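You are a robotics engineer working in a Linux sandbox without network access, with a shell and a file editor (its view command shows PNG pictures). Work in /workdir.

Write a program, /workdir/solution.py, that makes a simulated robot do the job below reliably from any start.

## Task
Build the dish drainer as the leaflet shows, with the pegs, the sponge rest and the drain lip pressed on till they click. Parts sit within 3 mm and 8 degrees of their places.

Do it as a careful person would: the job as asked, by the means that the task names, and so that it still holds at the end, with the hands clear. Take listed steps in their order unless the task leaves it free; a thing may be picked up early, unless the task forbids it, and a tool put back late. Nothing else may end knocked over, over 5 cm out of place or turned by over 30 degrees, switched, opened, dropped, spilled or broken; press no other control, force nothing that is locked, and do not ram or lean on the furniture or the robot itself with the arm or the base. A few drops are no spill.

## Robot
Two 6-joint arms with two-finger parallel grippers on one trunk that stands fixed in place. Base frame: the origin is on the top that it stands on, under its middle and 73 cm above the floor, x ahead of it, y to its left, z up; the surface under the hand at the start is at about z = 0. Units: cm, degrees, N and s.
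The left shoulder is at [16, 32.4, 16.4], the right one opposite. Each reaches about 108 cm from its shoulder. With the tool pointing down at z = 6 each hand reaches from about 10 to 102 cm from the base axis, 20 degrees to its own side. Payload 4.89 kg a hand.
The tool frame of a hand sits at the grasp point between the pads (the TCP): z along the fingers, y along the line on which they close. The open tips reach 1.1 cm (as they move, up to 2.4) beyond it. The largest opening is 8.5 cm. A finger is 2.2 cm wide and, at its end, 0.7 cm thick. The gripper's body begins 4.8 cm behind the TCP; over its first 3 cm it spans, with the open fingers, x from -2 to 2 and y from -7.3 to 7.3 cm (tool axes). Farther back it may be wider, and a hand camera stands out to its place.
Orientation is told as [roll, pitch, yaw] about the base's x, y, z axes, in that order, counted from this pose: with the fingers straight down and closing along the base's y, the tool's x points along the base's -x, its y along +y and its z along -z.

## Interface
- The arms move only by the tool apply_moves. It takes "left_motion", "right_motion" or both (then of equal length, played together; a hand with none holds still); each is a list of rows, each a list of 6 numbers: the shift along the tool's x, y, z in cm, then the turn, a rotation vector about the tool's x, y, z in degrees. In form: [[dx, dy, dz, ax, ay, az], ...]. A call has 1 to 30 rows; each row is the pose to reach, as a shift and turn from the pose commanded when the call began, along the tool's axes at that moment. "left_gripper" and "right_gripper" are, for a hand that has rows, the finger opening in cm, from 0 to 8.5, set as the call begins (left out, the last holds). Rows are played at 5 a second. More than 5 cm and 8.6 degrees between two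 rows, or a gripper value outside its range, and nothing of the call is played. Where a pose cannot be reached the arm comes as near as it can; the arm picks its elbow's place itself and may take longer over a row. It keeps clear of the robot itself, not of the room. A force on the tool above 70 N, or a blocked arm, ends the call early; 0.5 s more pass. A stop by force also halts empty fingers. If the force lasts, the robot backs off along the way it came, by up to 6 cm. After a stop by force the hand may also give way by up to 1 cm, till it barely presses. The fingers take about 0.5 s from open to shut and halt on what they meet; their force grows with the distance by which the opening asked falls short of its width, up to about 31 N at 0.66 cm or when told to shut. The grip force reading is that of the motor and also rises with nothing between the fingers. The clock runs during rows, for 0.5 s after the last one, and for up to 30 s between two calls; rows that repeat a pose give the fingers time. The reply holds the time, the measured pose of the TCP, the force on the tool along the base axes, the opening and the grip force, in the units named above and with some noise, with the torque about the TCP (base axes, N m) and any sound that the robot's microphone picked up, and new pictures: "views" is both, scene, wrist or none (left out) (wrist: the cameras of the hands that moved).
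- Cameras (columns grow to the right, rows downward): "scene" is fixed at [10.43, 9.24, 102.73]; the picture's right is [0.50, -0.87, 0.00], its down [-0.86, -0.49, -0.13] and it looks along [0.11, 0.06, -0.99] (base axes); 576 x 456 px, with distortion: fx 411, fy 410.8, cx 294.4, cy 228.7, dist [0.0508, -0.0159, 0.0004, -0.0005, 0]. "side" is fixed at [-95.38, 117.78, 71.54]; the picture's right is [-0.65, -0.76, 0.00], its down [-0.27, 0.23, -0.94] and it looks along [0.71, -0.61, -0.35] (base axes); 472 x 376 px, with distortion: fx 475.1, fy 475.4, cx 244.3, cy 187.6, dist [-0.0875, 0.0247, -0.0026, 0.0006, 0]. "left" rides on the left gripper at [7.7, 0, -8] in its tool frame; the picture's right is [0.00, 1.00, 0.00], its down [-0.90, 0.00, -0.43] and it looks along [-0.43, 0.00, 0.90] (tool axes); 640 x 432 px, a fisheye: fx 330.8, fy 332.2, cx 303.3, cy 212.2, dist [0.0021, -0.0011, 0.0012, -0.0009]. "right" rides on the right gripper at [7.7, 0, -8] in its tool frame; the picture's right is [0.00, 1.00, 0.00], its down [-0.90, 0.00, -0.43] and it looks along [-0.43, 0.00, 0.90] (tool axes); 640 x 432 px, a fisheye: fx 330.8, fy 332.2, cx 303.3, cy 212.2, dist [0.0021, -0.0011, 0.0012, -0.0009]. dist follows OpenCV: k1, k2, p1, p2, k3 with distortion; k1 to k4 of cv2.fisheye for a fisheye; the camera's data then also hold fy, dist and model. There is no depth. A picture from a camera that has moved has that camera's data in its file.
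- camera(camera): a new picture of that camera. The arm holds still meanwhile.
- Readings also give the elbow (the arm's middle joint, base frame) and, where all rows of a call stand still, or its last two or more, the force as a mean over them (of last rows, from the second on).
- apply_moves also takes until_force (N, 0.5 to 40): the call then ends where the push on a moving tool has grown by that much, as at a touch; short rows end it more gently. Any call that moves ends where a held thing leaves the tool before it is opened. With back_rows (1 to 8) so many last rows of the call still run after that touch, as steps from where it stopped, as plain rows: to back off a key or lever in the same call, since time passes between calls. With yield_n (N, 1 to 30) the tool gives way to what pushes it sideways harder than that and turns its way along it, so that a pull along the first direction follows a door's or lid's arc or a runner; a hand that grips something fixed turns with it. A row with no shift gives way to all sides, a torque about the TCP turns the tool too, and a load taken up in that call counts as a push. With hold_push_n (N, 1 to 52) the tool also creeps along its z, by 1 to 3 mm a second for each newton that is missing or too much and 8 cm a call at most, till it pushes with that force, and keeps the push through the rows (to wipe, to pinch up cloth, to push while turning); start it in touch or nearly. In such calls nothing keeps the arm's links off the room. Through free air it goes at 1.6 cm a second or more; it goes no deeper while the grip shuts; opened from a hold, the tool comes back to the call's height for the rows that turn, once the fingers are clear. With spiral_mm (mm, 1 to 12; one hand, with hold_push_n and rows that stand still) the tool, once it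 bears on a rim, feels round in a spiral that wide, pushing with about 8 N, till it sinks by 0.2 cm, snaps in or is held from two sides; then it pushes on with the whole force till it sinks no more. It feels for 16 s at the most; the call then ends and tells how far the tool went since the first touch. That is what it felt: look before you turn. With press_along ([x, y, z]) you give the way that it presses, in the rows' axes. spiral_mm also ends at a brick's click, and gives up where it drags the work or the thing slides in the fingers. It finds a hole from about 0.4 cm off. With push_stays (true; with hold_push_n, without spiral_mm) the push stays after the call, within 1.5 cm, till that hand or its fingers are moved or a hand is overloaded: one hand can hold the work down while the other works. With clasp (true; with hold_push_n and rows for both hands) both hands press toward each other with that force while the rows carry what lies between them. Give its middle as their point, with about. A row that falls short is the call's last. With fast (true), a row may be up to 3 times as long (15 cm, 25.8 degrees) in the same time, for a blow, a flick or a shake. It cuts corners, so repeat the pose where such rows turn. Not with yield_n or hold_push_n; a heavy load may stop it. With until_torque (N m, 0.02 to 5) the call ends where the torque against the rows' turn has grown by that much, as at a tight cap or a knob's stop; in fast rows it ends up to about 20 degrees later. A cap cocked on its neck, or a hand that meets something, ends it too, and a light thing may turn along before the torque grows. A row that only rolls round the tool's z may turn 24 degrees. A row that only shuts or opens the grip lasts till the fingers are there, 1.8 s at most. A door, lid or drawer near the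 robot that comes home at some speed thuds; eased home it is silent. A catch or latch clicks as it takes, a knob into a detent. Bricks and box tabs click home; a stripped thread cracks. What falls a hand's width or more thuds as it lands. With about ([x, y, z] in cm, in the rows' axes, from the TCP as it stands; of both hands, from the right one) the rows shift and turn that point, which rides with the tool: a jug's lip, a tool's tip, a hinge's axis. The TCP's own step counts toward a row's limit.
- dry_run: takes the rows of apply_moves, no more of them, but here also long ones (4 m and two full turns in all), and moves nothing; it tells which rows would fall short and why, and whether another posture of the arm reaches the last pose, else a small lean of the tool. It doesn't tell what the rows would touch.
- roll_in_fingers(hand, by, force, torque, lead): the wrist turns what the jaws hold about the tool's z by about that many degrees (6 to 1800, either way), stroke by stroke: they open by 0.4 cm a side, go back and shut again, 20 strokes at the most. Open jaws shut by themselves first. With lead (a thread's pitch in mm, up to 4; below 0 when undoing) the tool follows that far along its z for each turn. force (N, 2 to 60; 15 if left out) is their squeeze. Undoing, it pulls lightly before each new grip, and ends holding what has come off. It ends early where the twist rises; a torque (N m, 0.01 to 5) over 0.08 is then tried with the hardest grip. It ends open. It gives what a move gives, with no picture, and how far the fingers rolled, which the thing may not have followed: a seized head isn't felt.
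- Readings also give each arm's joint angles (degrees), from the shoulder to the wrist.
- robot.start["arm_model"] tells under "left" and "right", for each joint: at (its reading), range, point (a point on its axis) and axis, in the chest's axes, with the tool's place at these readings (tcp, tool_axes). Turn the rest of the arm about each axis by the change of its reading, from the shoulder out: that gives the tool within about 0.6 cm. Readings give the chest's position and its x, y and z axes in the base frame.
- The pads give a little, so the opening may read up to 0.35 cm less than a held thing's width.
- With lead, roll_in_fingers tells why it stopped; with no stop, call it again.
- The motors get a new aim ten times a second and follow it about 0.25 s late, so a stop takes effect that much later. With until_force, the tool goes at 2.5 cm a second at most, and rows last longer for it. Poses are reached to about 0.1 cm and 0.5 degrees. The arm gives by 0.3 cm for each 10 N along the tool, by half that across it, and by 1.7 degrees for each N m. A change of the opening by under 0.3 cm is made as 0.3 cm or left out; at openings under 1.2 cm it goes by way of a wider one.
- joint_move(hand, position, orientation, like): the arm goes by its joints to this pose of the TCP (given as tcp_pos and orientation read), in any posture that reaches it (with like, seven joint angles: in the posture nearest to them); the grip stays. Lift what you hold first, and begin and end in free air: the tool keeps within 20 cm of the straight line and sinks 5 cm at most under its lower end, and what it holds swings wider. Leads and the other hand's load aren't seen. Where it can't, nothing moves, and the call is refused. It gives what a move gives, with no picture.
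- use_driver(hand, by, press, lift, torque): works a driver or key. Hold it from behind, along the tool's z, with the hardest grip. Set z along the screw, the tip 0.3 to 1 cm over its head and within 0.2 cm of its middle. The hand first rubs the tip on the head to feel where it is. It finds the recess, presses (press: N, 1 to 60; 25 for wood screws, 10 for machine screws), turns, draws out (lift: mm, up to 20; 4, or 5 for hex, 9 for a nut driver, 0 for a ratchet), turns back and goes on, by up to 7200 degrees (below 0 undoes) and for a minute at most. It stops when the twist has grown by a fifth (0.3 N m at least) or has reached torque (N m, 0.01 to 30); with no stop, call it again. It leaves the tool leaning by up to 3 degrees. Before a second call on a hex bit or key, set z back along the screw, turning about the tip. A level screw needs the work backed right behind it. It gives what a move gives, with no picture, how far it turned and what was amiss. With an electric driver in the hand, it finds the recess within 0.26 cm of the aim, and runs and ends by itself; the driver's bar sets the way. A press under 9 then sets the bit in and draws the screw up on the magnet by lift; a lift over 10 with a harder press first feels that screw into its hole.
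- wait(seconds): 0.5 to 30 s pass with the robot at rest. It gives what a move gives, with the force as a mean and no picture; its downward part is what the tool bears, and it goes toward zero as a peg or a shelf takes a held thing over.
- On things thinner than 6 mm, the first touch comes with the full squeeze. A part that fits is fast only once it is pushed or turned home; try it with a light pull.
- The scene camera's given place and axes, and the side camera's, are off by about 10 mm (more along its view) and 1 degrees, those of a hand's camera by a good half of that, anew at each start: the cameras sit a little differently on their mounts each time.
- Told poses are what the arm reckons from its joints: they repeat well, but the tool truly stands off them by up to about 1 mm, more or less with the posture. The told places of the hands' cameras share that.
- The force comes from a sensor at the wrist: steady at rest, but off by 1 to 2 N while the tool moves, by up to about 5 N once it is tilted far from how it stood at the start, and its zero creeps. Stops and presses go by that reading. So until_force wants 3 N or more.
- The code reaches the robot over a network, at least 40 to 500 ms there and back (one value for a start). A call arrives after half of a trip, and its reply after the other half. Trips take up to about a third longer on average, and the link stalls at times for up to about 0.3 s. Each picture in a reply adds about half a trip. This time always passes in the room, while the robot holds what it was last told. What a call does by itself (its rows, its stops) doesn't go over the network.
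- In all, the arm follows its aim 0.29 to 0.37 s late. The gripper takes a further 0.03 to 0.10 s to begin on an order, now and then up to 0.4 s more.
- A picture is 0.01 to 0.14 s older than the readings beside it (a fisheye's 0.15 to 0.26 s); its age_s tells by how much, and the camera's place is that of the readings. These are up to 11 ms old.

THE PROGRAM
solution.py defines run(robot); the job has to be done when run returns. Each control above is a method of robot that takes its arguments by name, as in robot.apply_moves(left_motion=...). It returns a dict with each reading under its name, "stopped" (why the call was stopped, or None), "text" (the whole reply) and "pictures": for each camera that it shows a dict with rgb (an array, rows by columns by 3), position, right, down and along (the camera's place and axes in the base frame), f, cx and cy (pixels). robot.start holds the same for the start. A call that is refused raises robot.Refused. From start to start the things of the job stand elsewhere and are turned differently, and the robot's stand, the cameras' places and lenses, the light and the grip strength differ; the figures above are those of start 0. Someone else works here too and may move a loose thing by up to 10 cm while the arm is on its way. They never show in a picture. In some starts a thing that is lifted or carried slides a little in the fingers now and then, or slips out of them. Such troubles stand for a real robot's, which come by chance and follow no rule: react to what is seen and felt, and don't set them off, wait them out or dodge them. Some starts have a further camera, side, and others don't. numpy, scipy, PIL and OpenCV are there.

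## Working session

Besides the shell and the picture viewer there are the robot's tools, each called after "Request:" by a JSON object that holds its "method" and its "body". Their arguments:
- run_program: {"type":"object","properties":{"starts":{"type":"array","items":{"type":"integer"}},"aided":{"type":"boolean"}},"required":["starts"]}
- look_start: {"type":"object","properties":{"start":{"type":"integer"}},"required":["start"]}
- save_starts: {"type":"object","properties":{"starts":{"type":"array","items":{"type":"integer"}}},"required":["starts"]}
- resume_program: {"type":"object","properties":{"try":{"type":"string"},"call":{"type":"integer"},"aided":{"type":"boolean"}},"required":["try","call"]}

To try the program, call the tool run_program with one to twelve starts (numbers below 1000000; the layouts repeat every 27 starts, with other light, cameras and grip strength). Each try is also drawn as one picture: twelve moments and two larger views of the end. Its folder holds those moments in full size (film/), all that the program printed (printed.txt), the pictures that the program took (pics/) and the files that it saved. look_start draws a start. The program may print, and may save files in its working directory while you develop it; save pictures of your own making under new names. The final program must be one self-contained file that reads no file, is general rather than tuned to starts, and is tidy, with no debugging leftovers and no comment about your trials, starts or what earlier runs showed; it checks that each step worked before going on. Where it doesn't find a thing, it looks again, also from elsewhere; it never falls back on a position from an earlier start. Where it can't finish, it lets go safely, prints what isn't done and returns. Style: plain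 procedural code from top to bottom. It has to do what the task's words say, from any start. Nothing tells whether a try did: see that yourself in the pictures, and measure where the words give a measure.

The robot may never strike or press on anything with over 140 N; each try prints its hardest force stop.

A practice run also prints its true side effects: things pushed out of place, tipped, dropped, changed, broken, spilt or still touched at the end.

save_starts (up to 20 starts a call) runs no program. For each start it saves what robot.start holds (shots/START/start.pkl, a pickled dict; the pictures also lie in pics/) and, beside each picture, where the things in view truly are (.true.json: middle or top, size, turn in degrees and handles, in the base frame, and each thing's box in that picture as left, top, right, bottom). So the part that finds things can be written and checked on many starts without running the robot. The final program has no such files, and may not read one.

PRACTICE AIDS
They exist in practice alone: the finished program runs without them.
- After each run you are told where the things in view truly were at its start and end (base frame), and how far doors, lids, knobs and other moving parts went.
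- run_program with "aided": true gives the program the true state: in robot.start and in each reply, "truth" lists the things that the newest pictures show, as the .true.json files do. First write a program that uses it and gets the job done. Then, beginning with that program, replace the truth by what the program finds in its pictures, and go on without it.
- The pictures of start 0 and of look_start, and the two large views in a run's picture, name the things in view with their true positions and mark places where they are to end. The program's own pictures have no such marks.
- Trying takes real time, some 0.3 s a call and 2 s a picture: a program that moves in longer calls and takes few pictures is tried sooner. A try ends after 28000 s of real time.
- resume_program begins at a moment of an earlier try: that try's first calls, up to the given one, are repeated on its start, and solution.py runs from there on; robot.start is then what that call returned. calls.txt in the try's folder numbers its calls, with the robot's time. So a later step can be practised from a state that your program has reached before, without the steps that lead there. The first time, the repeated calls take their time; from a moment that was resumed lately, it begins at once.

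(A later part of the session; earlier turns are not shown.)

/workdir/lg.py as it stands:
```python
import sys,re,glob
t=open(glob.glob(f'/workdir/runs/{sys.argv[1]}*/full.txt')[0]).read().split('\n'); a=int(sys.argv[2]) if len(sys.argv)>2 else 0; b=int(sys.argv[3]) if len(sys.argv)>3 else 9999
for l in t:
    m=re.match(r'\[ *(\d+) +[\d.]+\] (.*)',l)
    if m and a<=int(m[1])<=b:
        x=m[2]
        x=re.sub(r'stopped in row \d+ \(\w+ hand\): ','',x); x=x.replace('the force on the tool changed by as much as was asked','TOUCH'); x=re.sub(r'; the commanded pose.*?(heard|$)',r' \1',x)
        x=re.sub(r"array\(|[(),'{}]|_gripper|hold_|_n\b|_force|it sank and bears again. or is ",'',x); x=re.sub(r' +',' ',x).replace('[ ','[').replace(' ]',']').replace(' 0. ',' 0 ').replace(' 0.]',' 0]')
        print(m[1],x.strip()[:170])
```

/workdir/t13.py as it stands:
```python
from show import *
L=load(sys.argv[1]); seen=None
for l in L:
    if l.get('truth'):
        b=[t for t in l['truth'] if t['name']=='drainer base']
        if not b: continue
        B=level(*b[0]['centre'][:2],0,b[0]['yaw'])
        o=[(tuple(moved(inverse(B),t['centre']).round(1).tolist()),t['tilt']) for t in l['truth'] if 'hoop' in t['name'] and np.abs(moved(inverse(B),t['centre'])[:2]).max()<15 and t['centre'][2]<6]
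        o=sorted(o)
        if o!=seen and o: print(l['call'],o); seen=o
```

```bash
cd /workdir && python lg.py 017_start0 | grep -E "sitting|find|mount|=====|REACH" | cut -c1-120;  python lg.py 017_start2 | grep -E "sitting|find|mount|REACH" | cut -c1-120; python t13.py 017_start0
```

```text
12 find pack 0.42 [36.77 48.84 0 -100.26 0]
12 find stand 0.28 [30.51 -1.96 0 51.75 0]
12 find base 0.72 [15.71 21.5 0 14.11 0]
12 find leaflet 0.84 [55.79 16.95 0 -87.37 0]
12 mount False right [7.66 0.09 -8. -19.98 -20.07 88.37] base [15.71 21.5 0 14.11 0]
12 find base 0.00 None
12 find base 0.00 None
19 find base 0.73 [17.28 19.34 0 13.88 0]
31 mount True right [7.23 -0.45 -7.69 -19.45 -20.09 87.75] base [16.55 20.52 0 14.84 0]
43 mount True left [7.95 0.3 -8.26 -20.45 -19.02 87.44] base [16.53 20.56 0 14.89 0]
43 find pack 0.46 [35.53 49.42 0 -99.35 0]
43 find holder 0.46 [11.56 -16.8 0 3.6 0]
43 find rest 0.70 [30.98 -3.12 0 148.47 0]
43 find lip 0.68 [39.12 14.37 0 -83.12 0]
43 find stand 0.29 [28.72 72.19 0 86.67 0]
50 find pack 0.42 [35.51 49.37 0 -99.78 0]
50 find holder 0.48 [11.46 -16.76 0 1.3 0]
50 find stand 0.19 [29.76 66.7 0 69.53 0]
57 find pack 0.48 [35.54 49.4 0 -99.6 0]
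57 find holder 0.69 [11.55 -16.71 0 1.85 0]
57 find stand 0.64 [25.78 -15.9 0 70.72 0]
57 ===== lip cpu 179
77 sitting lip 0.84 [0.02 -0.11 0.01 -0.15 0.32 -0.07]
77 ===== rest cpu 180
99 sitting rest 0.75 [0.11 0.03 -0.03 -0.08 0.28 0.96]
99 ===== holder cpu 181
107 NOT IN REACH left hand would fall short: row 10 11 12 row 10: the arm would meet the other arm; short by 0.6 cm and 
108 NOT IN REACH left hand would fall short: row 10 11 12 19 20 21 row 10: the arm would meet the other arm; short by 0.
134 sitting holder 0.60 [-0.04 0.05 -0.14 1.04 -0.82 0.86]
134 ===== divider cpu 186
153 sitting divider 0.61 [-0. 0 0. -0. -0.56 0.01]
153 ===== hoop 1 cpu 187
154 NOT IN REACH left hand would fall short: row 19 20 21 row 19: joint 6 at its end 1 is at the shoulder; short by 5.4 
155 NOT IN REACH left hand would fall short: row 23 24 row 23: joint 6 at its end 1 is at the shoulder; short by 1.3 cm 
156 NOT IN REACH left hand would fall short: row 21 22 23 row 21: joint 6 at its end 1 is at the shoulder; short by 2.0 
173 sitting hoop 1 0.64 [0.02 0 0. -0.01 0.03 0.3]
175 sitting hoop 1 0.65 [0.01 0 -0. -0. 0.11 0.3]
175 ===== hoop 2 cpu 191
193 sitting hoop 2 0.37 [-0.03 -0. 0 -0. -0.21 -0.02]
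195 sitting hoop 2 0.32 [0.05 -0. -0. 0 0.63 -0.09]
195 ===== hoop 3 cpu 193
212 sitting hoop 3 0.64 [-0.04 -0. 0 0. 0.04 0.21]
214 sitting hoop 3 0.57 [-0.04 -0. 0 0. -0.05 0.23]
214 ===== hoop 4 cpu 196
232 sitting hoop 4 0.59 [-0.05 -0. 0 0. 0.38 0.25]
234 sitting hoop 4 0.60 [-0.03 0 0. -0. 0.34 0.31]
234 ===== peg 1 cpu 199
253 sitting peg 1 0.82 [0. -0.01 0.06 -0.19 -0.55 0]
253 ===== peg 2 cpu 202
272 sitting peg 2 0.78 [-0.01 -0.03 0.02 -0.3 -0.69 -0.]
272 ===== peg 3 cpu 205
291 sitting peg 3 0.76 [-0. 0.01 -0.05 -0.21 0.09 -0.]
291 ===== peg 4 cpu 208
305 l push: 14 spiral_mm: 3 p [15.42 25.0 12.88] F [1.12 0.6 7.66] gap 1.51 | held from two sides heard snap OUT-OF-REAC
310 sitting peg 4 0.79 [0. 0.01 -0.04 0.06 -0.67 0.01]
12 find pack 0.52 [29.08 8.38 0 -64.94 0]
12 find stand 0.48 [33.79 -55.72 0 113.13 0]
12 find base 0.77 [29.65 -28.75 0 -40.51 0]
12 find leaflet 0.88 [59.07 -27.96 0 -91.13 0]
23 mount True right [7.81 0.3 -7.59 -20.62 -19.63 87.95] base [30.19 -29.08 0 -40.97 0]
37 mount True left [7.87 -0.09 -8.24 -20.82 -20.29 88.73] base [30.2 -28.96 0 -40.93 0]
37 find pack 0.54 [29.64 8.32 0 -65.04 0]
37 find holder 0.62 [55.21 -56.27 0 45.31 0]
37 find rest 0.50 [19.75 -56.28 0 126.47 0]
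37 find lip 0.75 [37.79 -67.06 0 -107.09 0]
37 find stand 0.46 [34.06 -56.45 0 111.34 0]
57 sitting lip 0.89 [-0.02 -0.14 0.1 -0.67 0.16 0.02]
75 sitting rest 0.71 [0.13 0.03 -0.08 -0.28 0.09 -0.1]
97 sitting holder 0.59 [0.08 0.03 0.04 0.66 -1.3 0.1]
116 sitting divider 0.74 [-0.01 0 0. -0. -0.55 0.02]
127 find pack 0.62 [31.18 4.92 0 -64.78 0]
144 sitting hoop 1 0.62 [-0.01 -0. 0 0. 0.42 0.39]
146 sitting hoop 1 0.57 [0.06 -0. -0. 0 0.06 -0.13]
163 sitting hoop 2 0.74 [-0.04 0 0. -0. 0.46 0.34]
165 sitting hoop 2 0.63 [-0.03 -0. 0 0. 0.9 0.22]
182 sitting hoop 3 0.55 [-0.01 -0. 0 0. 0.18 0.48]
184 sitting hoop 3 0.54 [0.03 0 -0. -0. 0.28 -0.37]
201 sitting hoop 4 0.69 [0.01 -0. 0 0.01 0.14 0.32]
203 sitting hoop 4 0.59 [0.05 -0. -0. 0 0.35 -0.16]
222 sitting peg 1 0.81 [-0.01 0.02 0.11 0.01 -0.84 0.02]
241 sitting peg 2 0.79 [0.04 0.05 0.13 -0.06 -1.52 -0.]
260 sitting peg 3 0.78 [0.02 0.01 0.05 -0.63 -0.61 0.01]
279 sitting peg 4 0.73 [-0.02 -0.03 0.1 -0.42 -0.27 0.02]
170 [((-13.7, 1.4, 5.1), 1)]
173 [((-13.8, 1.4, 5.0), 0)]
190 [((-13.8, 1.4, 5.0), 0), ((-10.6, 1.6, 5.2), 4)]
193 [((-13.8, 1.4, 5.0), 0), ((-10.7, 1.5, 5.1), 4)]
209 [((-13.8, 1.4, 5.0), 0), ((-10.7, 1.5, 5.1), 4), ((-7.0, 1.5, 5.0), 0)]
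229 [((-13.8, 1.4, 5.0), 0), ((-10.7, 1.5, 5.1), 4), ((-7.0, 1.5, 5.0), 0), ((-3.7, 1.5, 5.1), 2)]
232 [((-13.8, 1.4, 5.0), 0), ((-10.7, 1.5, 5.1), 4), ((-7.0, 1.5, 5.0), 0), ((-3.6, 1.5, 5.0), 0)]
```

```bash
cd /workdir && wc -l src/*.py tail.py mk.py && cat src/a_geom.py src/b_shapes.py src/c_fit.py
```

```text
  186 src/a_geom.py
   96 src/b_shapes.py
  141 src/c_fit.py
  152 src/d_arm.py
  231 src/e_robot.py
  135 src/f_find.py
   96 src/g_job.py
  269 src/h_steps.py
  105 tail.py
   11 mk.py
 1422 total
from itertools import islice

import cv2
import numpy as np
from scipy.optimize import least_squares
from scipy.spatial.transform import Rotation

X, Y, Z = np.eye(3)
HANDS = ("left", "right")


# ---------------------------------------------------------------- frames

def frame(position=(0, 0, 0), turn=(0, 0, 0)):
    """4x4 frame from a position and a rotation vector in degrees."""
    result = np.eye(4)
    result[:3, :3] = Rotation.from_rotvec(turn, degrees=True).as_matrix()
    result[:3, 3] = position
    return result


def level(x, y, z, yaw=0.0):
    return frame((x, y, z), Z * yaw)


def inverse(pose):
    return np.linalg.inv(pose)


def moved(pose, points):
    return np.asarray(points, float) @ pose[:3, :3].T + pose[:3, 3]


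def as_row(pose):
    return np.r_[pose[:3, 3], Rotation.from_matrix(pose[:3, :3]).as_rotvec(degrees=True)]


def distance_between(pose, other):
    """How far apart two poses are, in cm; eight degrees count as one."""
    row = as_row(inverse(pose) @ other)
    return np.linalg.norm(row[:3]) + np.linalg.norm(row[3:]) / 8


def yaw_of(pose):
    return np.degrees(np.arctan2(pose[1, 0], pose[0, 0]))


def tilt_of(pose):
    return np.degrees(np.arccos(np.clip(pose[2, 2], -1, 1)))


def unit(vectors):
    return vectors / (np.linalg.norm(vectors, axis=-1, keepdims=True) + 1e-12)


def wrapped(angle):
    return (angle + 180) % 360 - 180


DOWN = frame(turn=Y * 180)


# ---------------------------------------------------------------- shapes
# An edge is a set of rows: point, tangent, outward normal (zero: seen from all sides), wire radius.

def line(start, end, facing=(0, 0, 0), radius=0.0, step=0.35):
    start, end = np.array(start, float), np.array(end, float)
    count = max(1, round(np.linalg.norm(end - start) / step))
    points = start + np.outer((np.arange(count) + 0.5) / count, end - start)
    return np.c_[points, np.tile(np.r_[unit(end - start), facing, radius], (count, 1))]


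def rod(start, end, radius, step=0.35):
    return np.r_[line(start, end, radius=radius, step=step), line(start, end, radius=-radius, step=step)]


def ring(x, y, z, radius, outward=0, count=12):
    angles = (np.arange(count) + 0.5) * 2 * np.pi / count
    out = np.c_[np.cos(angles), np.sin(angles), np.zeros(count)]
    return np.c_[(x, y, z) + radius * out, np.cross(Z, out), outward * out, np.zeros(count)]


def rim(x, y, z, half_x, half_y, corner=0.15, step=0.35):
    sides = []
    for sign in (1, -1):
        sides.append(line((x - half_x + corner, y + sign * half_y, z), (x + half_x - corner, y + sign * half_y, z), step=step))
        sides.append(line((x + sign * half_x, y - half_y + corner, z), (x + sign * half_x, y + half_y - corner, z), step=step))
    return np.concatenate(sides)


def posts(half_x, half_y, low, high):
    return np.concatenate([line((x, y, low), (x, y, high)) for x in (half_x, -half_x) for y in (half_y, -half_y)])


def box(x, y, half_x, half_y, low, high):
    return np.array([(x - half_x, y - half_y, low), (x + half_x, y + half_y, high)], float)


def shape(edges, solids=()):
    return {"edges": np.concatenate(edges), "solids": list(solids)}


# ---------------------------------------------------------------- cameras

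def make_view(picture, tool, mount):
    """A hand camera's picture, with the frames of the tool and the camera."""
    return {"image": cv2.GaussianBlur(picture["rgb"].astype(np.float32), (0, 0), 0.7),
            "tool": tool, "camera": tool @ mount, "hidden": [], "cache": {},
            "focal": np.array([picture["f"], picture["fy"]]),
            "centre": np.array([picture["cx"], picture["cy"]]), "dist": picture["dist"]}


def project(view, points):
    local = (points - view["camera"][:3, 3]) @ view["camera"][:3, :3]
    off_axis = np.hypot(local[..., 0], local[..., 1]) + 1e-9
    angle = np.arctan2(off_axis, local[..., 2])
    bent = angle * np.polyval(np.r_[view["dist"][3::-1], 1], np.minimum(angle, 1.3) ** 2)
    return local[..., :2] * (bent / off_axis)[..., None] * view["focal"] + view["centre"]


def sample(image, pixels):
    pixels = pixels.astype(np.float32)
    return cv2.remap(image, pixels[..., 0], pixels[..., 1], cv2.INTER_LINEAR)


def in_picture(view, pixels, margin=4):
    height, width = view["image"].shape[:2]
    inside = (pixels > margin).all(-1) & (pixels < (width - margin, height - margin)).all(-1)
    return inside & (np.linalg.norm(pixels - view["centre"], axis=-1) < 345)


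def blocked(points, eye, solids):
    """Which points are hidden from the eye by the boxes."""
    result = np.zeros(points.shape[:-1], bool)
    ray = eye - points + 1e-9
    for low, high in solids:
        a, b = (low + 0.04 - points) / ray, (high - 0.04 - points) / ray
        enter, leave = np.minimum(a, b).max(-1), np.maximum(a, b).min(-1)
        result |= (enter < leave) & (leave > 0) & (enter < 1)
    return result


def unhidden(view, points):
    seen = in_picture(view, project(view, points))
    for pose, solids in view["hidden"]:
        back = inverse(pose)
        seen &= ~blocked(moved(back, points), moved(back, view["camera"][:3, 3]), solids)
    return seen


def outline(view, model, pose):
    """The model's edge points that the view shows, with their pixels and the normals there."""
    edges = model["edges"]
    eye = moved(inverse(pose), view["camera"][:3, 3])
    sight = unit(eye - edges[:, :3])
    across = np.cross(edges[:, 3:6], sight)
    points = edges[:, :3] + edges[:, 9:] * unit(across)
    seen = ((edges[:, 6:9] * sight).sum(1) >= 0) & (np.linalg.norm(across, axis=1) > 0.2)
    seen &= ~blocked(points, eye, model["solids"]) & unhidden(view, moved(pose, points))
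    pixels = project(view, moved(pose, points[seen]))
    along = unit(project(view, moved(pose, points[seen] + 0.02 * edges[seen, 3:6])) - pixels)
    return points[seen], pixels, along[:, ::-1] * (1, -1), np.flatnonzero(seen)


def match_edges(view, model, pose, reach):
    """For each visible model point the nearest clear edge in the picture, within reach pixels."""
    points, pixels, normals, index = outline(view, model, pose)
    if not len(points):
        return points, normals, np.zeros(0), np.zeros(0), index
    steps = np.arange(-reach - 1, reach + 1.01, 0.5)
    grid = pixels[:, None] + normals[:, None] * steps[:, None]
    along = normals[:, None, ::-1] * (1, -1)
    profile = sum(sample(view["image"], grid + side * along) for side in (-1.5, 0, 1.5)) / 3
    slope = np.linalg.norm(profile[:, 2:] - profile[:, :-2], axis=-1) / (profile.mean((1, 2))[:, None] + 25)
    peaks = (slope[:, 1:-1] >= slope[:, :-2]) & (slope[:, 1:-1] >= slope[:, 2:])
    merit = peaks * np.sqrt(slope[:, 1:-1]) * np.exp(-0.6 * (steps[2:-2] / reach) ** 2)
    best, each = merit.argmax(1) + 1, np.arange(len(points))
    before, top, after = (slope[each, best + k] for k in (-1, 0, 1))
    offset = steps[best + 1] + 0.25 * np.clip((before - after) / (before - 2 * top + after - 1e-9), -1, 1)
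    weight = np.clip((top - 0.02) / 0.08, 0, 1) * (merit.max(1) > 0)
    return points, normals, (pixels * normals).sum(1) + offset, weight, index


def misfit(view, matches, pose):
    points, normals, targets = matches[:3]
    return (project(view, moved(pose, points)) * normals).sum(1) - targets


# ---------------------------------------------------------------- the kit
# Each part's frame has its origin under its middle, z up.

HOOP_HOLES = [(u, v) for u in (-13.8, -10.4, -7.0, -3.6) for v in (5.7, -2.7)]
PEG_HOLES = [(u, v) for u in (0.3, 5.8) for v in (4.5, -4.0)]
PACK_ROW = (-5.4, -1.8, 1.8, 5.4)


def base_shape():
    holes = [ring(u, v, 2, 0.31, count=8) for u, v in HOOP_HOLES] + [ring(u, v, 2, 0.61) for u, v in PEG_HOLES]
    return shape(holes + [rim(0, 0, 2, 16, 9, step=1.0), rim(12.2, 4.8, 2.87, 2.88, 2.88, step=1.0)], [box(0, 0, 16, 9, 0, 2)])


def lip_shape():
    edges = [line((-2.3, y, z), (2.3, y, z)) for y, z in ((2.83, 0.85), (0.64, 0.85), (-2.83, 0.3), (2.83, 0), (-2.83, 0))]
    for side in (1, -1):
        edges += [line((side * x, -2.7, z), (side * x, 2.7, z)) for x, z in ((2.7, 1.58), (2.4, 1.58), (2.7, 0))]
        edges.append(ring(side * 1.7, 1.73, 0.85, 0.45, count=16))
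    walls = [box(side * 2.55, 0, 0.15, 2.83, 0, 1.58) for side in (1, -1)]
    return shape(edges + [posts(2.7, 2.83, 0.1, 1.5)], walls + [box(0, 1.73, 2.7, 1.1, 0, 0.85), box(0, 0, 2.7, 2.83, 0, 0.3)])


def rest_shape():
    return shape([rim(0, 0, 2.68, 2.78, 3.68, 0.75), rim(0, 0, 2.68, 2.55, 3.45, 0.6), rim(0, 0, 1.0, 2.78, 3.68, 0.75)],
                 [box(0, 0, 2.78, 3.68, 1.0, 2.68)])


def holder_shape():
    return shape([rim(0, 0, 8.48, 2.77, 2.77), rim(0, 0, 8.48, 2.53, 2.53), rim(0, 0, 0, 2.77, 2.77), posts(2.77, 2.77, 0.2, 8.3)],
                 [box(0, 0, 2.77, 2.77, 0, 8.48)])


def divider_shape():
    corners = [(-2.42, 0), (-2.42, 8.05), (-1.2, 10), (1.2, 10), (2.42, 8.05), (2.42, 0), (-2.42, 0)]
    edges = [line((x, *a), (x, *b)) for x in (0.18, -0.18) for a, b in zip(corners, corners[1:])]
    return shape(edges, [box(0, 0, 0.18, 2.42, 0, 8.05), box(0, 0, 0.18, 1.8, 8, 9), box(0, 0, 0.18, 1.2, 8, 10)])


def hoop_shape():
    bend = [(0, 2.4 + 1.8 * np.cos(a), 6.8 + 1.8 * np.sin(a)) for a in np.linspace(0, np.pi / 2, 5)]
    half = np.array([(0, 4.2, 0)] + bend)
    wire = np.r_[half, half[::-1] * (1, -1, 1)]
    tips = [ring(0, y, 0, 0.28, 1, count=8) for y in (4.2, -4.2)]
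    return shape([rod(a, b, 0.28, 0.5) for a, b in zip(wire, wire[1:])] + tips,
                 [box(0, 0, 0.22, 3, 8.38, 8.82)] + [box(0, y, 0.22, 0.22, 0, 7.4) for y in (4.2, -4.2)])


def peg_shape():
    return shape([rod((0, 0, 0.2), (0, 0, 10), 0.59, 0.5), rod((0, 0, 10.3), (0, 0, 11.4), 0.77, 0.2),
                  ring(0, 0, 10.2, 0.77, 1, 16), ring(0, 0, 11.52, 0.77, -1, 16), ring(0, 0, 0, 0.59, 1)],
                 [box(0, 0, 0.62, 0.62, 10.2, 11.5)])


def joined(members):
    """One shape from (shape, offset) pairs."""
    return shape([model["edges"] + np.r_[offset, np.zeros(7)] for model, offset in members],
                 [solid + offset for model, offset in members for solid in model["solids"]])


def block_shape(y, half_x, half_y, height):
    return shape([rim(0, y, z, half_x, half_y, step=0.6) for z in (0, height)], [box(0, y, half_x, half_y, 0, height)])


def leaflet_shape():
    corners = [(-21, -9.65, 0), (21, -9.65, 0), (21, 5.5, 26.4), (-21, 5.5, 26.4), (-21, -9.65, 0)]
    return shape([line(a, b, step=1.0) for a, b in zip(corners, corners[1:])])


SHAPES = {"base": base_shape(), "lip": lip_shape(), "rest": rest_shape(), "holder": holder_shape(),
          "divider": divider_shape(), "hoop": hoop_shape(), "peg": peg_shape(), "leaflet": leaflet_shape(),
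          "pack": block_shape(-6.4, 7.5, 8.35, 3.18), "stand": block_shape(0, 2.5, 3.2, 2.4)}

# Boxes that a hand has to keep out of.
BULK = {"base": [box(0, 0, 16, 9, 0, 2), box(12.2, 4.8, 3.2, 3.2, 2, 2.9)], "lip": [box(0, 0, 2.7, 2.85, 0, 1.6)],
        "rest": [box(0, 0, 2.8, 3.7, 0, 2.7)], "holder": [box(0, 0, 2.8, 2.8, 0, 8.5)],
        "divider": [box(0, 0, 0.2, half, 0, top) for half, top in ((1.8, 10), (2.45, 9))], "peg": [box(0, 0, 0.7, 0.7, 0, 11.8)],
        "hoop": [box(0, 0, 0.3, half, 0, top) for half, top in ((2.9, 8.88), (3.6, 8.6), (4.1, 8.1), (4.5, 7.4))],
        "pack": SHAPES["pack"]["solids"], "stand": SHAPES["stand"]["solids"],
        "leaflet": [box(0, 0.76 * k + 0.15, 21, 9.5 - 0.76 * k, 0, 2.65 * k + 2.65) for k in range(10)]}


def fingertip(gap):
    """How far the finger tips reach beyond the TCP at this opening."""
    return np.sqrt(5.75 ** 2 - (gap / 2 - 0.55) ** 2) - 3.3


def gripper_solids(gap):
    tip, half = fingertip(gap), gap / 2
    solids = [box(0, 0, 3.8, 4.3, -17, -6.8)]
    for side in (1, -1):
        solids += [box(0, side * (half + 0.4), 1.15, 0.45, tip - 3.8, tip + 0.05),
                   box(0, side * (half + 0.8), 1.2, 0.8, tip - 3.8, tip - 1.7),
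                   box(0, side * (half + 1.6), 2.0, 1.65, -9.4, tip - 3.7)]
    return solids


# ---------------------------------------------------------------- fitting shapes to pictures

ON_TABLE = (1, 1, 0, 0, 0, 10)


def best_of(found):
    """Of (merit, pose) pairs the one with the most merit."""
    return max(found, key=lambda item: item[0], default=(0, None))


def support(views, model, pose):
    """The share of the model's visible edge points that lie on an edge of the picture, and their number."""
    hits = []
    for view in views:
        matches = match_edges(view, model, pose, 2.5)
        hits.append((np.abs(misfit(view, matches, pose)) < 0.9) * np.minimum(1, 2 * matches[3]))
    hits = np.concatenate(hits)
    return hits.sum() / (len(hits) + 10), len(hits)


def refine(views, model, start, slack=ON_TABLE, reaches=(4, 2.5, 2), pivot=None):
    """Fit the pose; slack is how far it may be off, in cm and degrees in the pivot's frame (else upright, at the model)."""
    pivot = frame(start[:3, 3]) if pivot is None else pivot
    within = inverse(pivot) @ start

    def posed(x):
        return pivot @ frame(x[:3] * slack[:3], x[3:] * slack[3:]) @ within

    def residuals(x):
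        pose = posed(x)
        errors = np.concatenate([misfit(v, m, pose) * m[3] for v, m in zip(views, matches)]) * 4 / reach
        return np.r_[np.sign(errors) * np.sqrt(np.log1p(errors ** 2) * 20 / (len(errors) + 10)), x]

    x = np.zeros(6)
    for reach in reaches:
        matches = [match_edges(view, model, posed(x), reach) for view in views]
        x = least_squares(residuals, x, max_nfev=20).x
    return posed(x)


def edge_field(view, blur):
    """Direction and clearness of the edges at each pixel, as the cosine and sine of twice their angle."""
    if blur not in view["cache"]:
        image = view["image"]
        light = cv2.GaussianBlur(image.mean(2), (0, 0), 2)[..., None] + 25
        gx, gy = (cv2.Sobel(image, -1, *axis, scale=0.125) / light for axis in ((1, 0), (0, 1)))
        xx, yy, xy = (gx * gx).sum(2), (gy * gy).sum(2), (gx * gy).sum(2)
        field = np.dstack([xx - yy, 2 * xy]) / (xx + yy + 0.045 ** 2)[..., None]
        view["cache"][blur] = cv2.GaussianBlur(field, (0, 0), blur)
    return view["cache"][blur]


def search(view, model, guess, radius, turns, step, keep=4):
    """Slide and turn the model about the guess; the best places, fitted, as (support, pose)."""
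    span = np.arange(-radius, radius + step / 2, step)
    shifts = np.stack(np.meshgrid(span, span), -1).reshape(-1, 2).astype(np.float32)
    blur = np.clip(round(0.5 * step * view["focal"][0] / np.linalg.norm(view["camera"][:3, 3] - guess[:3, 3])), 1, 4)
    field, found = edge_field(view, blur), []
    for turn in turns:
        pose = frame(guess[:3, 3], Z * turn) @ frame(-guess[:3, 3]) @ guess
        points, pixels, normals, _ = outline(view, model, pose)
        if len(points) < 20:
            continue
        every = slice(None, None, 1 + len(points) // 220)
        points, pixels, (nx, ny) = moved(pose, points[every]), pixels[every], normals[every].T
        rates = np.array([project(view, points + axis) - project(view, points - axis) for axis in (X, Y)], np.float32) / 2
        values = sample(field, pixels.astype(np.float32) + np.tensordot(shifts, rates, 1))
        scores = values.reshape(len(shifts), -1) @ np.c_[nx * nx - ny * ny, 2 * nx * ny].ravel() / (len(points) + 30)
        found.append((scores.max(), frame((*shifts[scores.argmax()], 0)) @ pose))
    chosen, apart = [], np.repeat([2.5 * step, 20 * step], 3)
    for _, pose in sorted(found, key=lambda item: -item[0]):
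        if len(chosen) < keep and all(np.abs(as_row(inverse(other) @ pose) / apart).max() > 1 for other in chosen):
            chosen.append(pose)
    fitted = [refine([view], model, pose, reaches=(2 + 1.5 * blur, 3, 2)) for pose in chosen]
    return sorted(((support([view], model, pose)[0], pose) for pose in fitted), key=lambda item: -item[0])


def calibrate(views, mount, base):
    """Fit a hand camera's mount and the base's pose together to several views of the base."""
    def residuals(x):
        for view in views:
            view["camera"] = view["tool"] @ mount @ frame(x[:3], x[3:6])
        pose = base @ level(x[6], x[7], 0, x[8])
        return np.concatenate([misfit(v, m, pose) * m[3] for v, m in zip(views, matches)] + [0.3 * x[:6]])

    x = np.zeros(9)
    poses = [view["base"] for view in views]
    for reach in (3, 3, 2, 2):
        matches = [match_edges(view, SHAPES["base"], pose, reach) for view, pose in zip(views, poses)]
        x = least_squares(residuals, x, loss="soft_l1" if reach > 2 else "cauchy", f_scale=0.5).x
        residuals(x)
        poses = [base @ level(x[6], x[7], 0, x[8])] * len(views)
    return mount @ frame(x[:3], x[3:6]), poses[0]


# ---------------------------------------------------------------- colours

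def tints(view):
    """Red and blue against green at each pixel, on a log scale, counted from the table top's."""
    if "tints" not in view["cache"]:
        logs = np.log(cv2.GaussianBlur(view["image"], (0, 0), 0.8) + 6)
        tint = logs[..., [0, 2]] - logs[..., [1]]
        wood = (tint[..., 0] > 0.03) & (tint[..., 1] < -0.15) & (logs[..., 1] > 3.5)
        view["cache"]["tints"] = tint - (np.median(tint[wood], axis=0) if wood.sum() > 500 else (0.2, -0.33))
    return view["cache"]["tints"]


def coloured(view, colour):
    red, blue = np.moveaxis(tints(view), -1, 0)
    lit = view["image"].max(2) > 40
    return lit & {"orange": (red > 0.17) & (blue < 0.1),
                  "teal": (red < -0.33) & (red + blue < 0.02) & (red + 0.6 * blue < -0.2),
                  "pale": (red > -0.36) & (red < 0) & (blue - red > 0.22)}[colour]


def agreement(view, colour, patches):
    """How much more of that colour lies inside the outlines of these point sets than just around them."""
    inside = np.zeros(view["image"].shape[:2], np.uint8)
    for points in patches:
        pixels = project(view, points)
        if in_picture(view, pixels).mean() > 0.2:
            cv2.fillConvexPoly(inside, cv2.convexHull(pixels.round().astype(np.int32)), 1)
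    width = 2 * int(2 + np.sqrt(inside.sum() / len(patches)) / 8) + 1
    around = (cv2.dilate(inside, np.ones((width, width))) > inside)
    mask, lit = coloured(view, colour), view["image"].max(2) > 40
    return mask[inside > 0].sum() / (lit[inside > 0].sum() + 20) - mask[around].sum() / (lit[around].sum() + 1)


def seeds(view, colour, height, size):
    """Places at this height where a patch of about this size has that colour, clearest first."""
    step = min(size / 4, 1.0)
    grid = np.stack(np.meshgrid(np.arange(-8, 72, step), np.arange(-90, 90, step), [height], indexing="ij"), -1)[:, :, 0]
    mask = sample(coloured(view, colour).astype(np.float32), project(view, grid)) * unhidden(view, grid)
    share = cv2.GaussianBlur(mask, (0, 0), size / step / 3) - cv2.GaussianBlur(mask, (0, 0), size / step * 0.8)
    found = []
    while share.max() > 0.1 and len(found) < 30:
        found.append(grid[np.unravel_index(share.argmax(), share.shape)])
        share[np.linalg.norm(grid - found[-1], axis=-1) < size] = 0
    return found
```

```bash
cd /workdir && cat src/d_arm.py src/e_robot.py
```

```text
# ---------------------------------------------------------------- the arms and the room

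FEET = {"left": np.array([6, 42, 0.0]), "right": np.array([6, -42, 0.0])}
INWARD = {"left": -1, "right": 1}
UPPER_ARM, FOREARM = 42.5, 39.2
MAST = [box(-4, 0, 8.5, 4.5, 0, 14), box(-8, 0, 7, 3, 0, 120)]
NO_LOAD = np.zeros((0, 4))


def gripper_balls(gap):
    """Balls (x, y, z, radius) in the tool's frame that cover the gripper; the bulky ones include some room to spare."""
    tip, half = fingertip(gap), gap / 2
    balls = [(0, 0, -11, 4.8), (0, 0, -15, 4.8), (5, 0, -10.5, 3), (7.9, 1, -9.3, 3), (7.9, -1, -9.3, 3)]
    for side in (1, -1):
        balls += [(x, side * (half + 0.38), tip - z, 0.38) for x in (-0.75, 0, 0.75) for z in (0.38, 1.1, 1.8)]
        balls += [(x, side * (half + 0.75), tip - z, 0.8) for x in (-0.5, 0.5) for z in (2.5, 3.5)]
        balls += [(0, side * (half + 1.4), tip - 5.4, 2.1), (0, side * (half / 2 + 3), -6.8, 2.6)]
    return np.array(balls)


def arm_model(hand, tools):
    """For each tool pose: balls that cover the arm, how far it is from its limits (cm), its heading and its last joint's angle."""
    side, shoulder = INWARD[hand], FEET[hand] + 16.4 * Z
    axis = tools[:, :3, 2]
    wrist = tools[:, :3, 3] - 24.2 * axis
    out = np.linalg.norm((wrist - shoulder)[:, :2], axis=1)
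    heading = np.arctan2(*(wrist - shoulder).T[1::-1]) - side * np.arcsin(np.minimum(1, 13.4 / out))
    ahead = np.c_[np.cos(heading), np.sin(heading), 0 * heading]
    leftward = np.cross(Z, ahead)
    inward = side * leftward
    link = unit(np.cross(axis, leftward))
    knuckle = wrist - 10 * link - 13.4 * inward
    span = np.linalg.norm(knuckle - shoulder, axis=1)
    swing = np.arccos(np.clip((span ** 2 + UPPER_ARM ** 2 - FOREARM ** 2) / (2 * span * UPPER_ARM), -1, 1))
    lean = np.arctan2(((knuckle - shoulder) * ahead).sum(1), (knuckle - shoulder)[:, 2]) - swing
    elbow = shoulder + UPPER_ARM * (np.sin(lean)[:, None] * ahead + np.cos(lean)[:, None] * Z)
    roll = np.arctan2((tools[:, :3, 1] * link).sum(1), (tools[:, :3, 1] * np.cross(link, axis)).sum(1))
    limbs = [(shoulder - 12 * Z + 0 * elbow, shoulder + 0 * elbow, 6, 3), (shoulder + 13.2 * inward, elbow + 13.2 * inward, 8.6, 8),
             (elbow, knuckle, 6, 9), (knuckle - inward, knuckle + 13.4 * inward, 5, 4),
             (wrist - 12 * link, wrist, 5, 4), (wrist - 2 * axis, wrist + 6 * axis, 4.5, 3)]
    return {"centres": np.stack([a + t * (b - a) for a, b, _, count in limbs for t in np.linspace(0, 1, count)], 1),
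            "radii": np.concatenate([[radius] * count for _, _, radius, count in limbs]),
            "slack": np.min([span - 16.3, (80.3 - span) / 2, out - 15, (171 - np.degrees(np.abs(roll))) / 5], axis=0),
            "heading": np.degrees(heading), "roll": np.degrees(roll)}


def carried_along(tools, balls):
    return np.einsum("nij,mj->nmi", tools[:, :3, :3], balls[:, :3]) + tools[:, None, :3, 3]


def ball_gaps(centres, radii, others, other_radii):
    distances = np.linalg.norm(centres[:, :, None] - others[:, None], axis=-1)
    return (distances - radii[:, None] - other_radii).min((1, 2))


def box_gaps(centres, radii, obstacles):
    least = np.full(len(centres), np.inf)
    for pose, solids in obstacles:
        local = moved(inverse(pose), centres)
        for low, high in solids:
            beyond = np.maximum(low - local, local - high)
            distances = np.linalg.norm(np.maximum(beyond, 0), axis=-1) + np.minimum(beyond.max(-1), 0)
            least = np.minimum(least, (distances - radii).min(1))
    return least


def whole_arm(hand, tools, balls):
    """Centres and radii of the balls that cover the arm and then the given ones on its tool; and the arm's slack."""
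    arm = arm_model(hand, tools)
    return np.concatenate([arm["centres"], carried_along(tools, balls)], 1), np.r_[arm["radii"], balls[:, 3]], arm["slack"]


def clearance(hand, tools, gap, obstacles, other_tool, load=NO_LOAD):
    """For each tool pose, how much room the arm, its gripper and its load have (cm; below zero: none)."""
    balls = np.r_[gripper_balls(gap), load]
    centres, radii, slack = whole_arm(hand, np.array(tools), balls)
    hand_part = slice(-len(balls) - 3, None)
    return np.min([slack, box_gaps(centres[:, 3:], radii[3:], obstacles), (centres[..., 2] - radii)[:, 3:].min(1),
                   ball_gaps(centres[:, hand_part], radii[hand_part], centres[:, :11], radii[:11]),
                   ball_gaps(centres, radii, *whole_arm(other_hand(hand), other_tool[None], gripper_balls(8.5))[:2]) - 0.5], axis=0)


def other_hand(hand):
    return HANDS[hand == "left"]


def straight(start, end, step=4.4):
    """Poses from start (left out) to end, each within one row of the last."""
    turn = Rotation.from_matrix(end[:3, :3] @ start[:3, :3].T).as_rotvec(degrees=True)
    shift = end[:3, 3] - start[:3, 3]
    count = int(np.ceil(max(np.linalg.norm(shift) / step, np.linalg.norm(turn) / 7.8, 1)))
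    return [turned(frame(shift * t) @ start, turn * t) for t in np.arange(1, count + 1) / count]


def turned(pose, turn):
    """The pose turned where it stands, about the base's axes."""
    return frame(pose[:3, 3], turn) @ frame(-pose[:3, 3]) @ pose


def raised(pose, height):
    return frame(Z * height) @ pose


def crossing(hand, start, end, bow):
    """A way between two poses that keeps the last joint in its range; bow 0 is straight, 1 an arc round the arm's foot."""
    a, b = start[:3, 3] - FEET[hand], end[:3, 3] - FEET[hand]
    bearings = [np.arctan2(p[1], p[0]) for p in (a, b)]
    rolls = arm_model(hand, np.array([start, end]))["roll"]
    wanted = np.degrees(bearings[1] - bearings[0]) - (rolls[1] - rolls[0])
    across = [np.degrees(np.arctan2(pose[1, 1], pose[0, 1])) for pose in (start, end)]
    spin = wanted + wrapped(across[1] - across[0] - wanted)
    rest = Rotation.from_matrix(turned(end, -Z * spin)[:3, :3] @ start[:3, :3].T).as_rotvec(degrees=True)
    t = np.linspace(0, 1, 60)
    bearing, out = np.interp(t, (0, 1), bearings), np.interp(t, (0, 1), [np.hypot(*p[:2]) for p in (a, b)])
    points = a + np.outer(t, b - a)
    points[:, :2] += bow * (np.c_[out * np.cos(bearing), out * np.sin(bearing)] - points[:, :2])
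    pace = np.linalg.norm(np.diff(points, axis=0), axis=1).max() * 59
    count = int(np.ceil(max(pace / 4.4, (abs(spin) + np.linalg.norm(rest)) / 7.8, 1)))
    way = []
    for share in np.arange(1, count + 1) / count:
        pose = turned(turned(start, rest * share), Z * spin * share)
        pose[:3, 3] = FEET[hand] + [np.interp(share, t, column) for column in points.T]
        way.append(pose)
    return way


def route(hand, start, end, gap, obstacles, other_tool, load=NO_LOAD):
    """The lowest way up, across and down that passes things at a good distance, else the best; with its least room."""
    def room(poses):
        return clearance(hand, poses, gap, obstacles, other_tool, load).min()

    enough, balls = min(1.5, room([start, end]) - 0.05), np.r_[gripper_balls(gap), load]
    low, high = sorted((start[2, 3], end[2, 3]))
    heights = [(height, height) for height in high + np.array([0, 2, 4, 6, 8, 11, 14, 20, 28])]
    heights[1:1] = [(max(start[2, 3], height), max(end[2, 3], height)) for height in np.arange(low + 8, high, 12)]
    heights += [(height, height) for height in np.arange(low + 8, high, 8)]
    found = []
    for leaving, arriving in heights:
        first, last = raised(start, leaving - start[2, 3]), raised(end, arriving - end[2, 3])
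        for bow in (0, 1, 0.5, 1.6):
            across = np.array([first] + crossing(hand, first, last, bow))
            way = straight(start, first) + list(across) + [last] + straight(last, end) + [end]
            smooth = np.abs(np.diff(arm_model(hand, np.array([start] + way))["roll"])).max() < 90
            least = room(way) if smooth else -99
            passing = box_gaps(carried_along(np.r_[across, (across[1:] + across[:-1]) / 2], balls), balls[:, 3], obstacles)
            fault = 100 * max(enough - least, 0) + (np.maximum(2.5 - passing, 0) ** 2).sum()
            if fault == 0:
                return least, way
            found.append((-fault - 0.02 * leaving, (least, way)))
    return best_of(found)[1]


# ---------------------------------------------------------------- what is where

class Trouble(Exception):
    """A step did not go as planned."""


def tool_pose(job, hand):
    pose = frame(job["last"][hand + "_tcp_pos"])
    pose[:3, :3] = Rotation.from_euler("xyz", job["last"][hand + "_orientation"], degrees=True).as_matrix()
    return pose @ DOWN


def gap_of(job, hand):
    return min(max(job["last"][hand + "_finger_gap"], 0), 8.5)


def kind_of(name):
    return name.split()[0]


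def carrier_of(job, name):
    """The thing that a part stands in, or the part itself."""
    return job["things"][name]["on"] or name


def riders(job, name):
    return [other for other, thing in job["things"].items() if thing["on"] == name]


def located(job):
    """The things whose places are known."""
    return [name for name in job["things"] if job["things"][carrier_of(job, name)]["pose"] is not None]


def place_of(job, name):
    thing = job["things"][name]
    return place_of(job, thing["on"]) @ thing["pose"] if thing["on"] else thing["pose"]


def obstacles(job, without=()):
    """The mast, the things, the walls behind and beside the leaflet, and the odds and ends to the left of the pack."""
    known = located(job)
    x, y = place_of(job, "leaflet")[:2, 3] if "leaflet" in known else (0, 50)
    room = MAST + [box(max(70, x + 11) + 100, 0, 100, 300, 0, 120), box(0, min(-60, y - 74) - 100, 300, 100, 0, 120),
                   box(36, place_of(job, "pack")[1, 3] + 51 if "pack" in known else 55, 11, 30, 0, 15)]
    room += [box(60, 0, 17, 60, 0, 28)] * ("leaflet" not in known)
    return [(np.eye(4), room)] + [(place_of(job, name), BULK[kind_of(name)]) for name in known if name not in without]


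def holding(job, hand):
    return job["held"] is not None and job["held"]["hand"] == hand


def load_of(job, hand):
    """Small balls in the tool's frame along the edges of the part that the hand holds."""
    if not holding(job, hand):
        return NO_LOAD
    edges = SHAPES[kind_of(job["held"]["name"])]["edges"]
    points = moved(job["held"]["pose"], edges[::len(edges) // 50 + 1, :3])
    return np.c_[points, np.full(len(points), 0.4)]


# ---------------------------------------------------------------- moving and looking

def rows_for(job, hand, poses):
    back = inverse(tool_pose(job, hand))
    return [as_row(back @ pose).tolist() for pose in poses]


def play(job, hand, poses, gap=None, **options):
    """Move through the poses; returns why the robot stopped early, or None."""
    if gap is not None:
        options[hand + "_gripper"] = float(gap)
    for first in range(0, len(poses), 30):
        options[hand + "_motion"] = rows_for(job, hand, poses[first:first + 30])
        job["last"] = job["robot"].apply_moves(**options)
        job["heard"] += str(job["last"].get("heard", ""))
        held, stopped = job["held"], job["last"]["stopped"]
        if held and ("left the tool" in str(stopped) or gap_of(job, held["hand"]) < held["width"] / 2):
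            job["held"], job["lost"] = None, dict(held, place=tool_pose(job, held["hand"]) @ held["pose"])
            raise Trouble(f"the {held['name']} slipped out of the fingers")
        if stopped:
            return stopped
    return None


def follow(job, hand, poses, gap=None):
    """Move through the poses and make sure that the last one is reached."""
    stopped = play(job, hand, poses, gap)
    miss = as_row(inverse(poses[-1]) @ tool_pose(job, hand))
    if stopped or np.linalg.norm(miss[:3]) > 1 or np.linalg.norm(miss[3:]) > 3:
        raise Trouble(f"the {hand} hand did not get through: {stopped or 'out of reach'}")


def glide(job, hand, end, step=1.5):
    follow(job, hand, straight(tool_pose(job, hand), end, step) + [end] * 2)


def rise(job, hand, height):
    end = raised(tool_pose(job, hand), height)
    play(job, hand, straight(tool_pose(job, hand), end, 1.5) + [end])


def lowered(job, hand, goal, force=4):
    """Go down to the pose slowly; tells whether something was touched on the way."""
    return bool(play(job, hand, straight(tool_pose(job, hand), goal, 1.0) + [goal] * 2, until_force=force))


def press(job, hand, force, rows=8, **options):
    """Push straight down with this force."""
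    tool = tool_pose(job, hand)
    return play(job, hand, [tool] * rows, hold_push_n=force, press_along=(-tool[2, :3]).tolist(), **options)


def set_fingers(job, hand, gap):
    play(job, hand, [tool_pose(job, hand)] * 3, gap)


def in_reach(job, hand, ways):
    """Whether the robot's own dry run passes these ways, one after the other."""
    poses = [pose for way in ways for pose in way[::-1][::len(way) // 12 + 1][::-1]]
    try:
        return "short" not in job["robot"].dry_run(**{hand + "_motion": rows_for(job, hand, poses)})["text"]
    except job["robot"].Refused:
        return False


def way_to(job, hand, end, other_tool, gap=0):
    """A way to the pose that is clear of the things, the room and the robot, or None."""
    here, scene = tool_pose(job, hand), (max(gap, gap_of(job, hand)), obstacles(job), other_tool, load_of(job, hand))
    room, way = route(hand, here, end, *scene)
    return way if room > min(0, clearance(hand, [here], *scene)[0] - 0.1) else None


def travel(job, hand, end, gap=None):
    way = way_to(job, hand, end, tool_pose(job, other_hand(hand)), gap or 0)
    if not way:
        raise Trouble(f"no clear way for the {hand} hand")
    follow(job, hand, way, gap)


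def heading_of(job, hand):
    """How many degrees to the left the arm's first joint is turned."""
    return INWARD[hand] * job["last"][hand + "_joint angles"][0]


def stance(hand, heading, reach, height, pitch=0):
    """A tool pose in the plane of the arm at that heading."""
    return level(*FEET[hand], heading) @ level(reach, 13.4 * INWARD[hand], height) @ frame(turn=Y * pitch) @ DOWN


def free_headings(job, hand, margin):
    """How far the arm can swing to either side before its bulky shoulder comes that near to a thing."""
    swings = heading_of(job, hand) + np.outer((-1, 1), np.arange(200))
    angles = np.radians(swings.reshape(-1, 1) + 90 * INWARD[hand])
    shoulders = FEET[hand] + np.dstack([13.2 * np.cos(angles), 13.2 * np.sin(angles), 16.4 + 0 * angles])
    room = box_gaps(shoulders, 8.6, obstacles(job)).reshape(2, -1)
    free = np.cumprod(room >= np.minimum(margin, np.maximum.accumulate(room, 1)), 1).sum(1)
    return swings[0, free[0] - 1], swings[1, free[1] - 1]


def parking_poses(job, hand):
    """Poses with the arm drawn in and up that it can swing to."""
    headings = np.clip(INWARD[hand] * np.array([-20, 0, 25, 55, -45, 90, -90]), *free_headings(job, hand, job["margin"]))
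    poses = [stance(hand, heading, 20, 56) for heading in dict.fromkeys(headings)]
    room = clearance(hand, poses, 8.5, obstacles(job), stance(other_hand(hand), 0, 20, 56))
    return [pose for pose, free in zip(poses, room) if free > 0]


def park(job, hand):
    for pose in parking_poses(job, hand):
        if stands_at(job, hand, pose):
            return
        way = way_to(job, hand, pose, tool_pose(job, other_hand(hand)))
        if way:
            return follow(job, hand, way)


def stands_at(job, hand, pose):
    return np.linalg.norm(tool_pose(job, hand)[:3, 3] - pose[:3, 3]) < 2


def step_aside(job, hand, parked):
    """Bring the idle arm to this parking pose; tells whether there was a way."""
    if not stands_at(job, hand, parked):
        other = other_hand(hand)
        way = way_to(job, hand, parked, tool_pose(job, other))
        if not way:
            park(job, other)
            way = way_to(job, hand, parked, tool_pose(job, other))
        if way:
            follow(job, hand, way)
    return stands_at(job, hand, parked)


def look(job, hand):
    play(job, hand, [tool_pose(job, hand)], views="wrist")
    view = make_view(job["last"]["pictures"][hand], tool_pose(job, hand), job["mounts"][hand])
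    view["hand"], view["hidden"] = hand, [(view["tool"], gripper_solids(gap_of(job, hand)))]
    if holding(job, hand):
        view["hidden"].append((view["tool"] @ job["held"]["pose"], SHAPES[kind_of(job["held"]["name"])]["solids"]))
    return view


def look_from(job, hand, ends):
    """A list with the view from the first of these poses that can be reached; empty if there is none."""
    other, gap = other_hand(hand), None if holding(job, hand) else 8.5
    for parked in sorted(parking_poses(job, other), key=lambda pose: not stands_at(job, other, pose)):
        room = clearance(hand, ends, 8.5, obstacles(job), parked, load_of(job, hand))
        for end in [end for end, free in zip(ends, room) if free > 1.5][:3]:
            if route(hand, tool_pose(job, hand), end, 8.5, obstacles(job), parked)[0] > -1 and step_aside(job, other, parked):
                way = way_to(job, hand, end, tool_pose(job, other), gap or 0)
                if way and not play(job, hand, way, gap):
                    return [look(job, hand)]
    return []


def aimed(job, hand, point, distance, roll, pitch):
    """The tool pose from which the camera looks at the point; roll counts from the direction out from the arm's foot."""
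    offset = point - FEET[hand]
    pose = frame(turn=Z * (np.degrees(np.arctan2(offset[1], offset[0])) + roll)) @ frame(turn=Y * pitch) @ DOWN
    return frame(point - moved(pose @ job["mounts"][hand], Z * distance)) @ pose


def look_around(job, hand, point, distance=30, rolls=(-45, 45)):
    """Views of a spot from several sides."""
    return [view for roll in rolls for view in look_from(job, hand, [
        aimed(job, hand, point, distance * more, roll + turn, pitch)
        for more in (1, 1.2, 1.5) for pitch in (10, -5, 25, -20) for turn in (0, 180, 25, -25)])]
```

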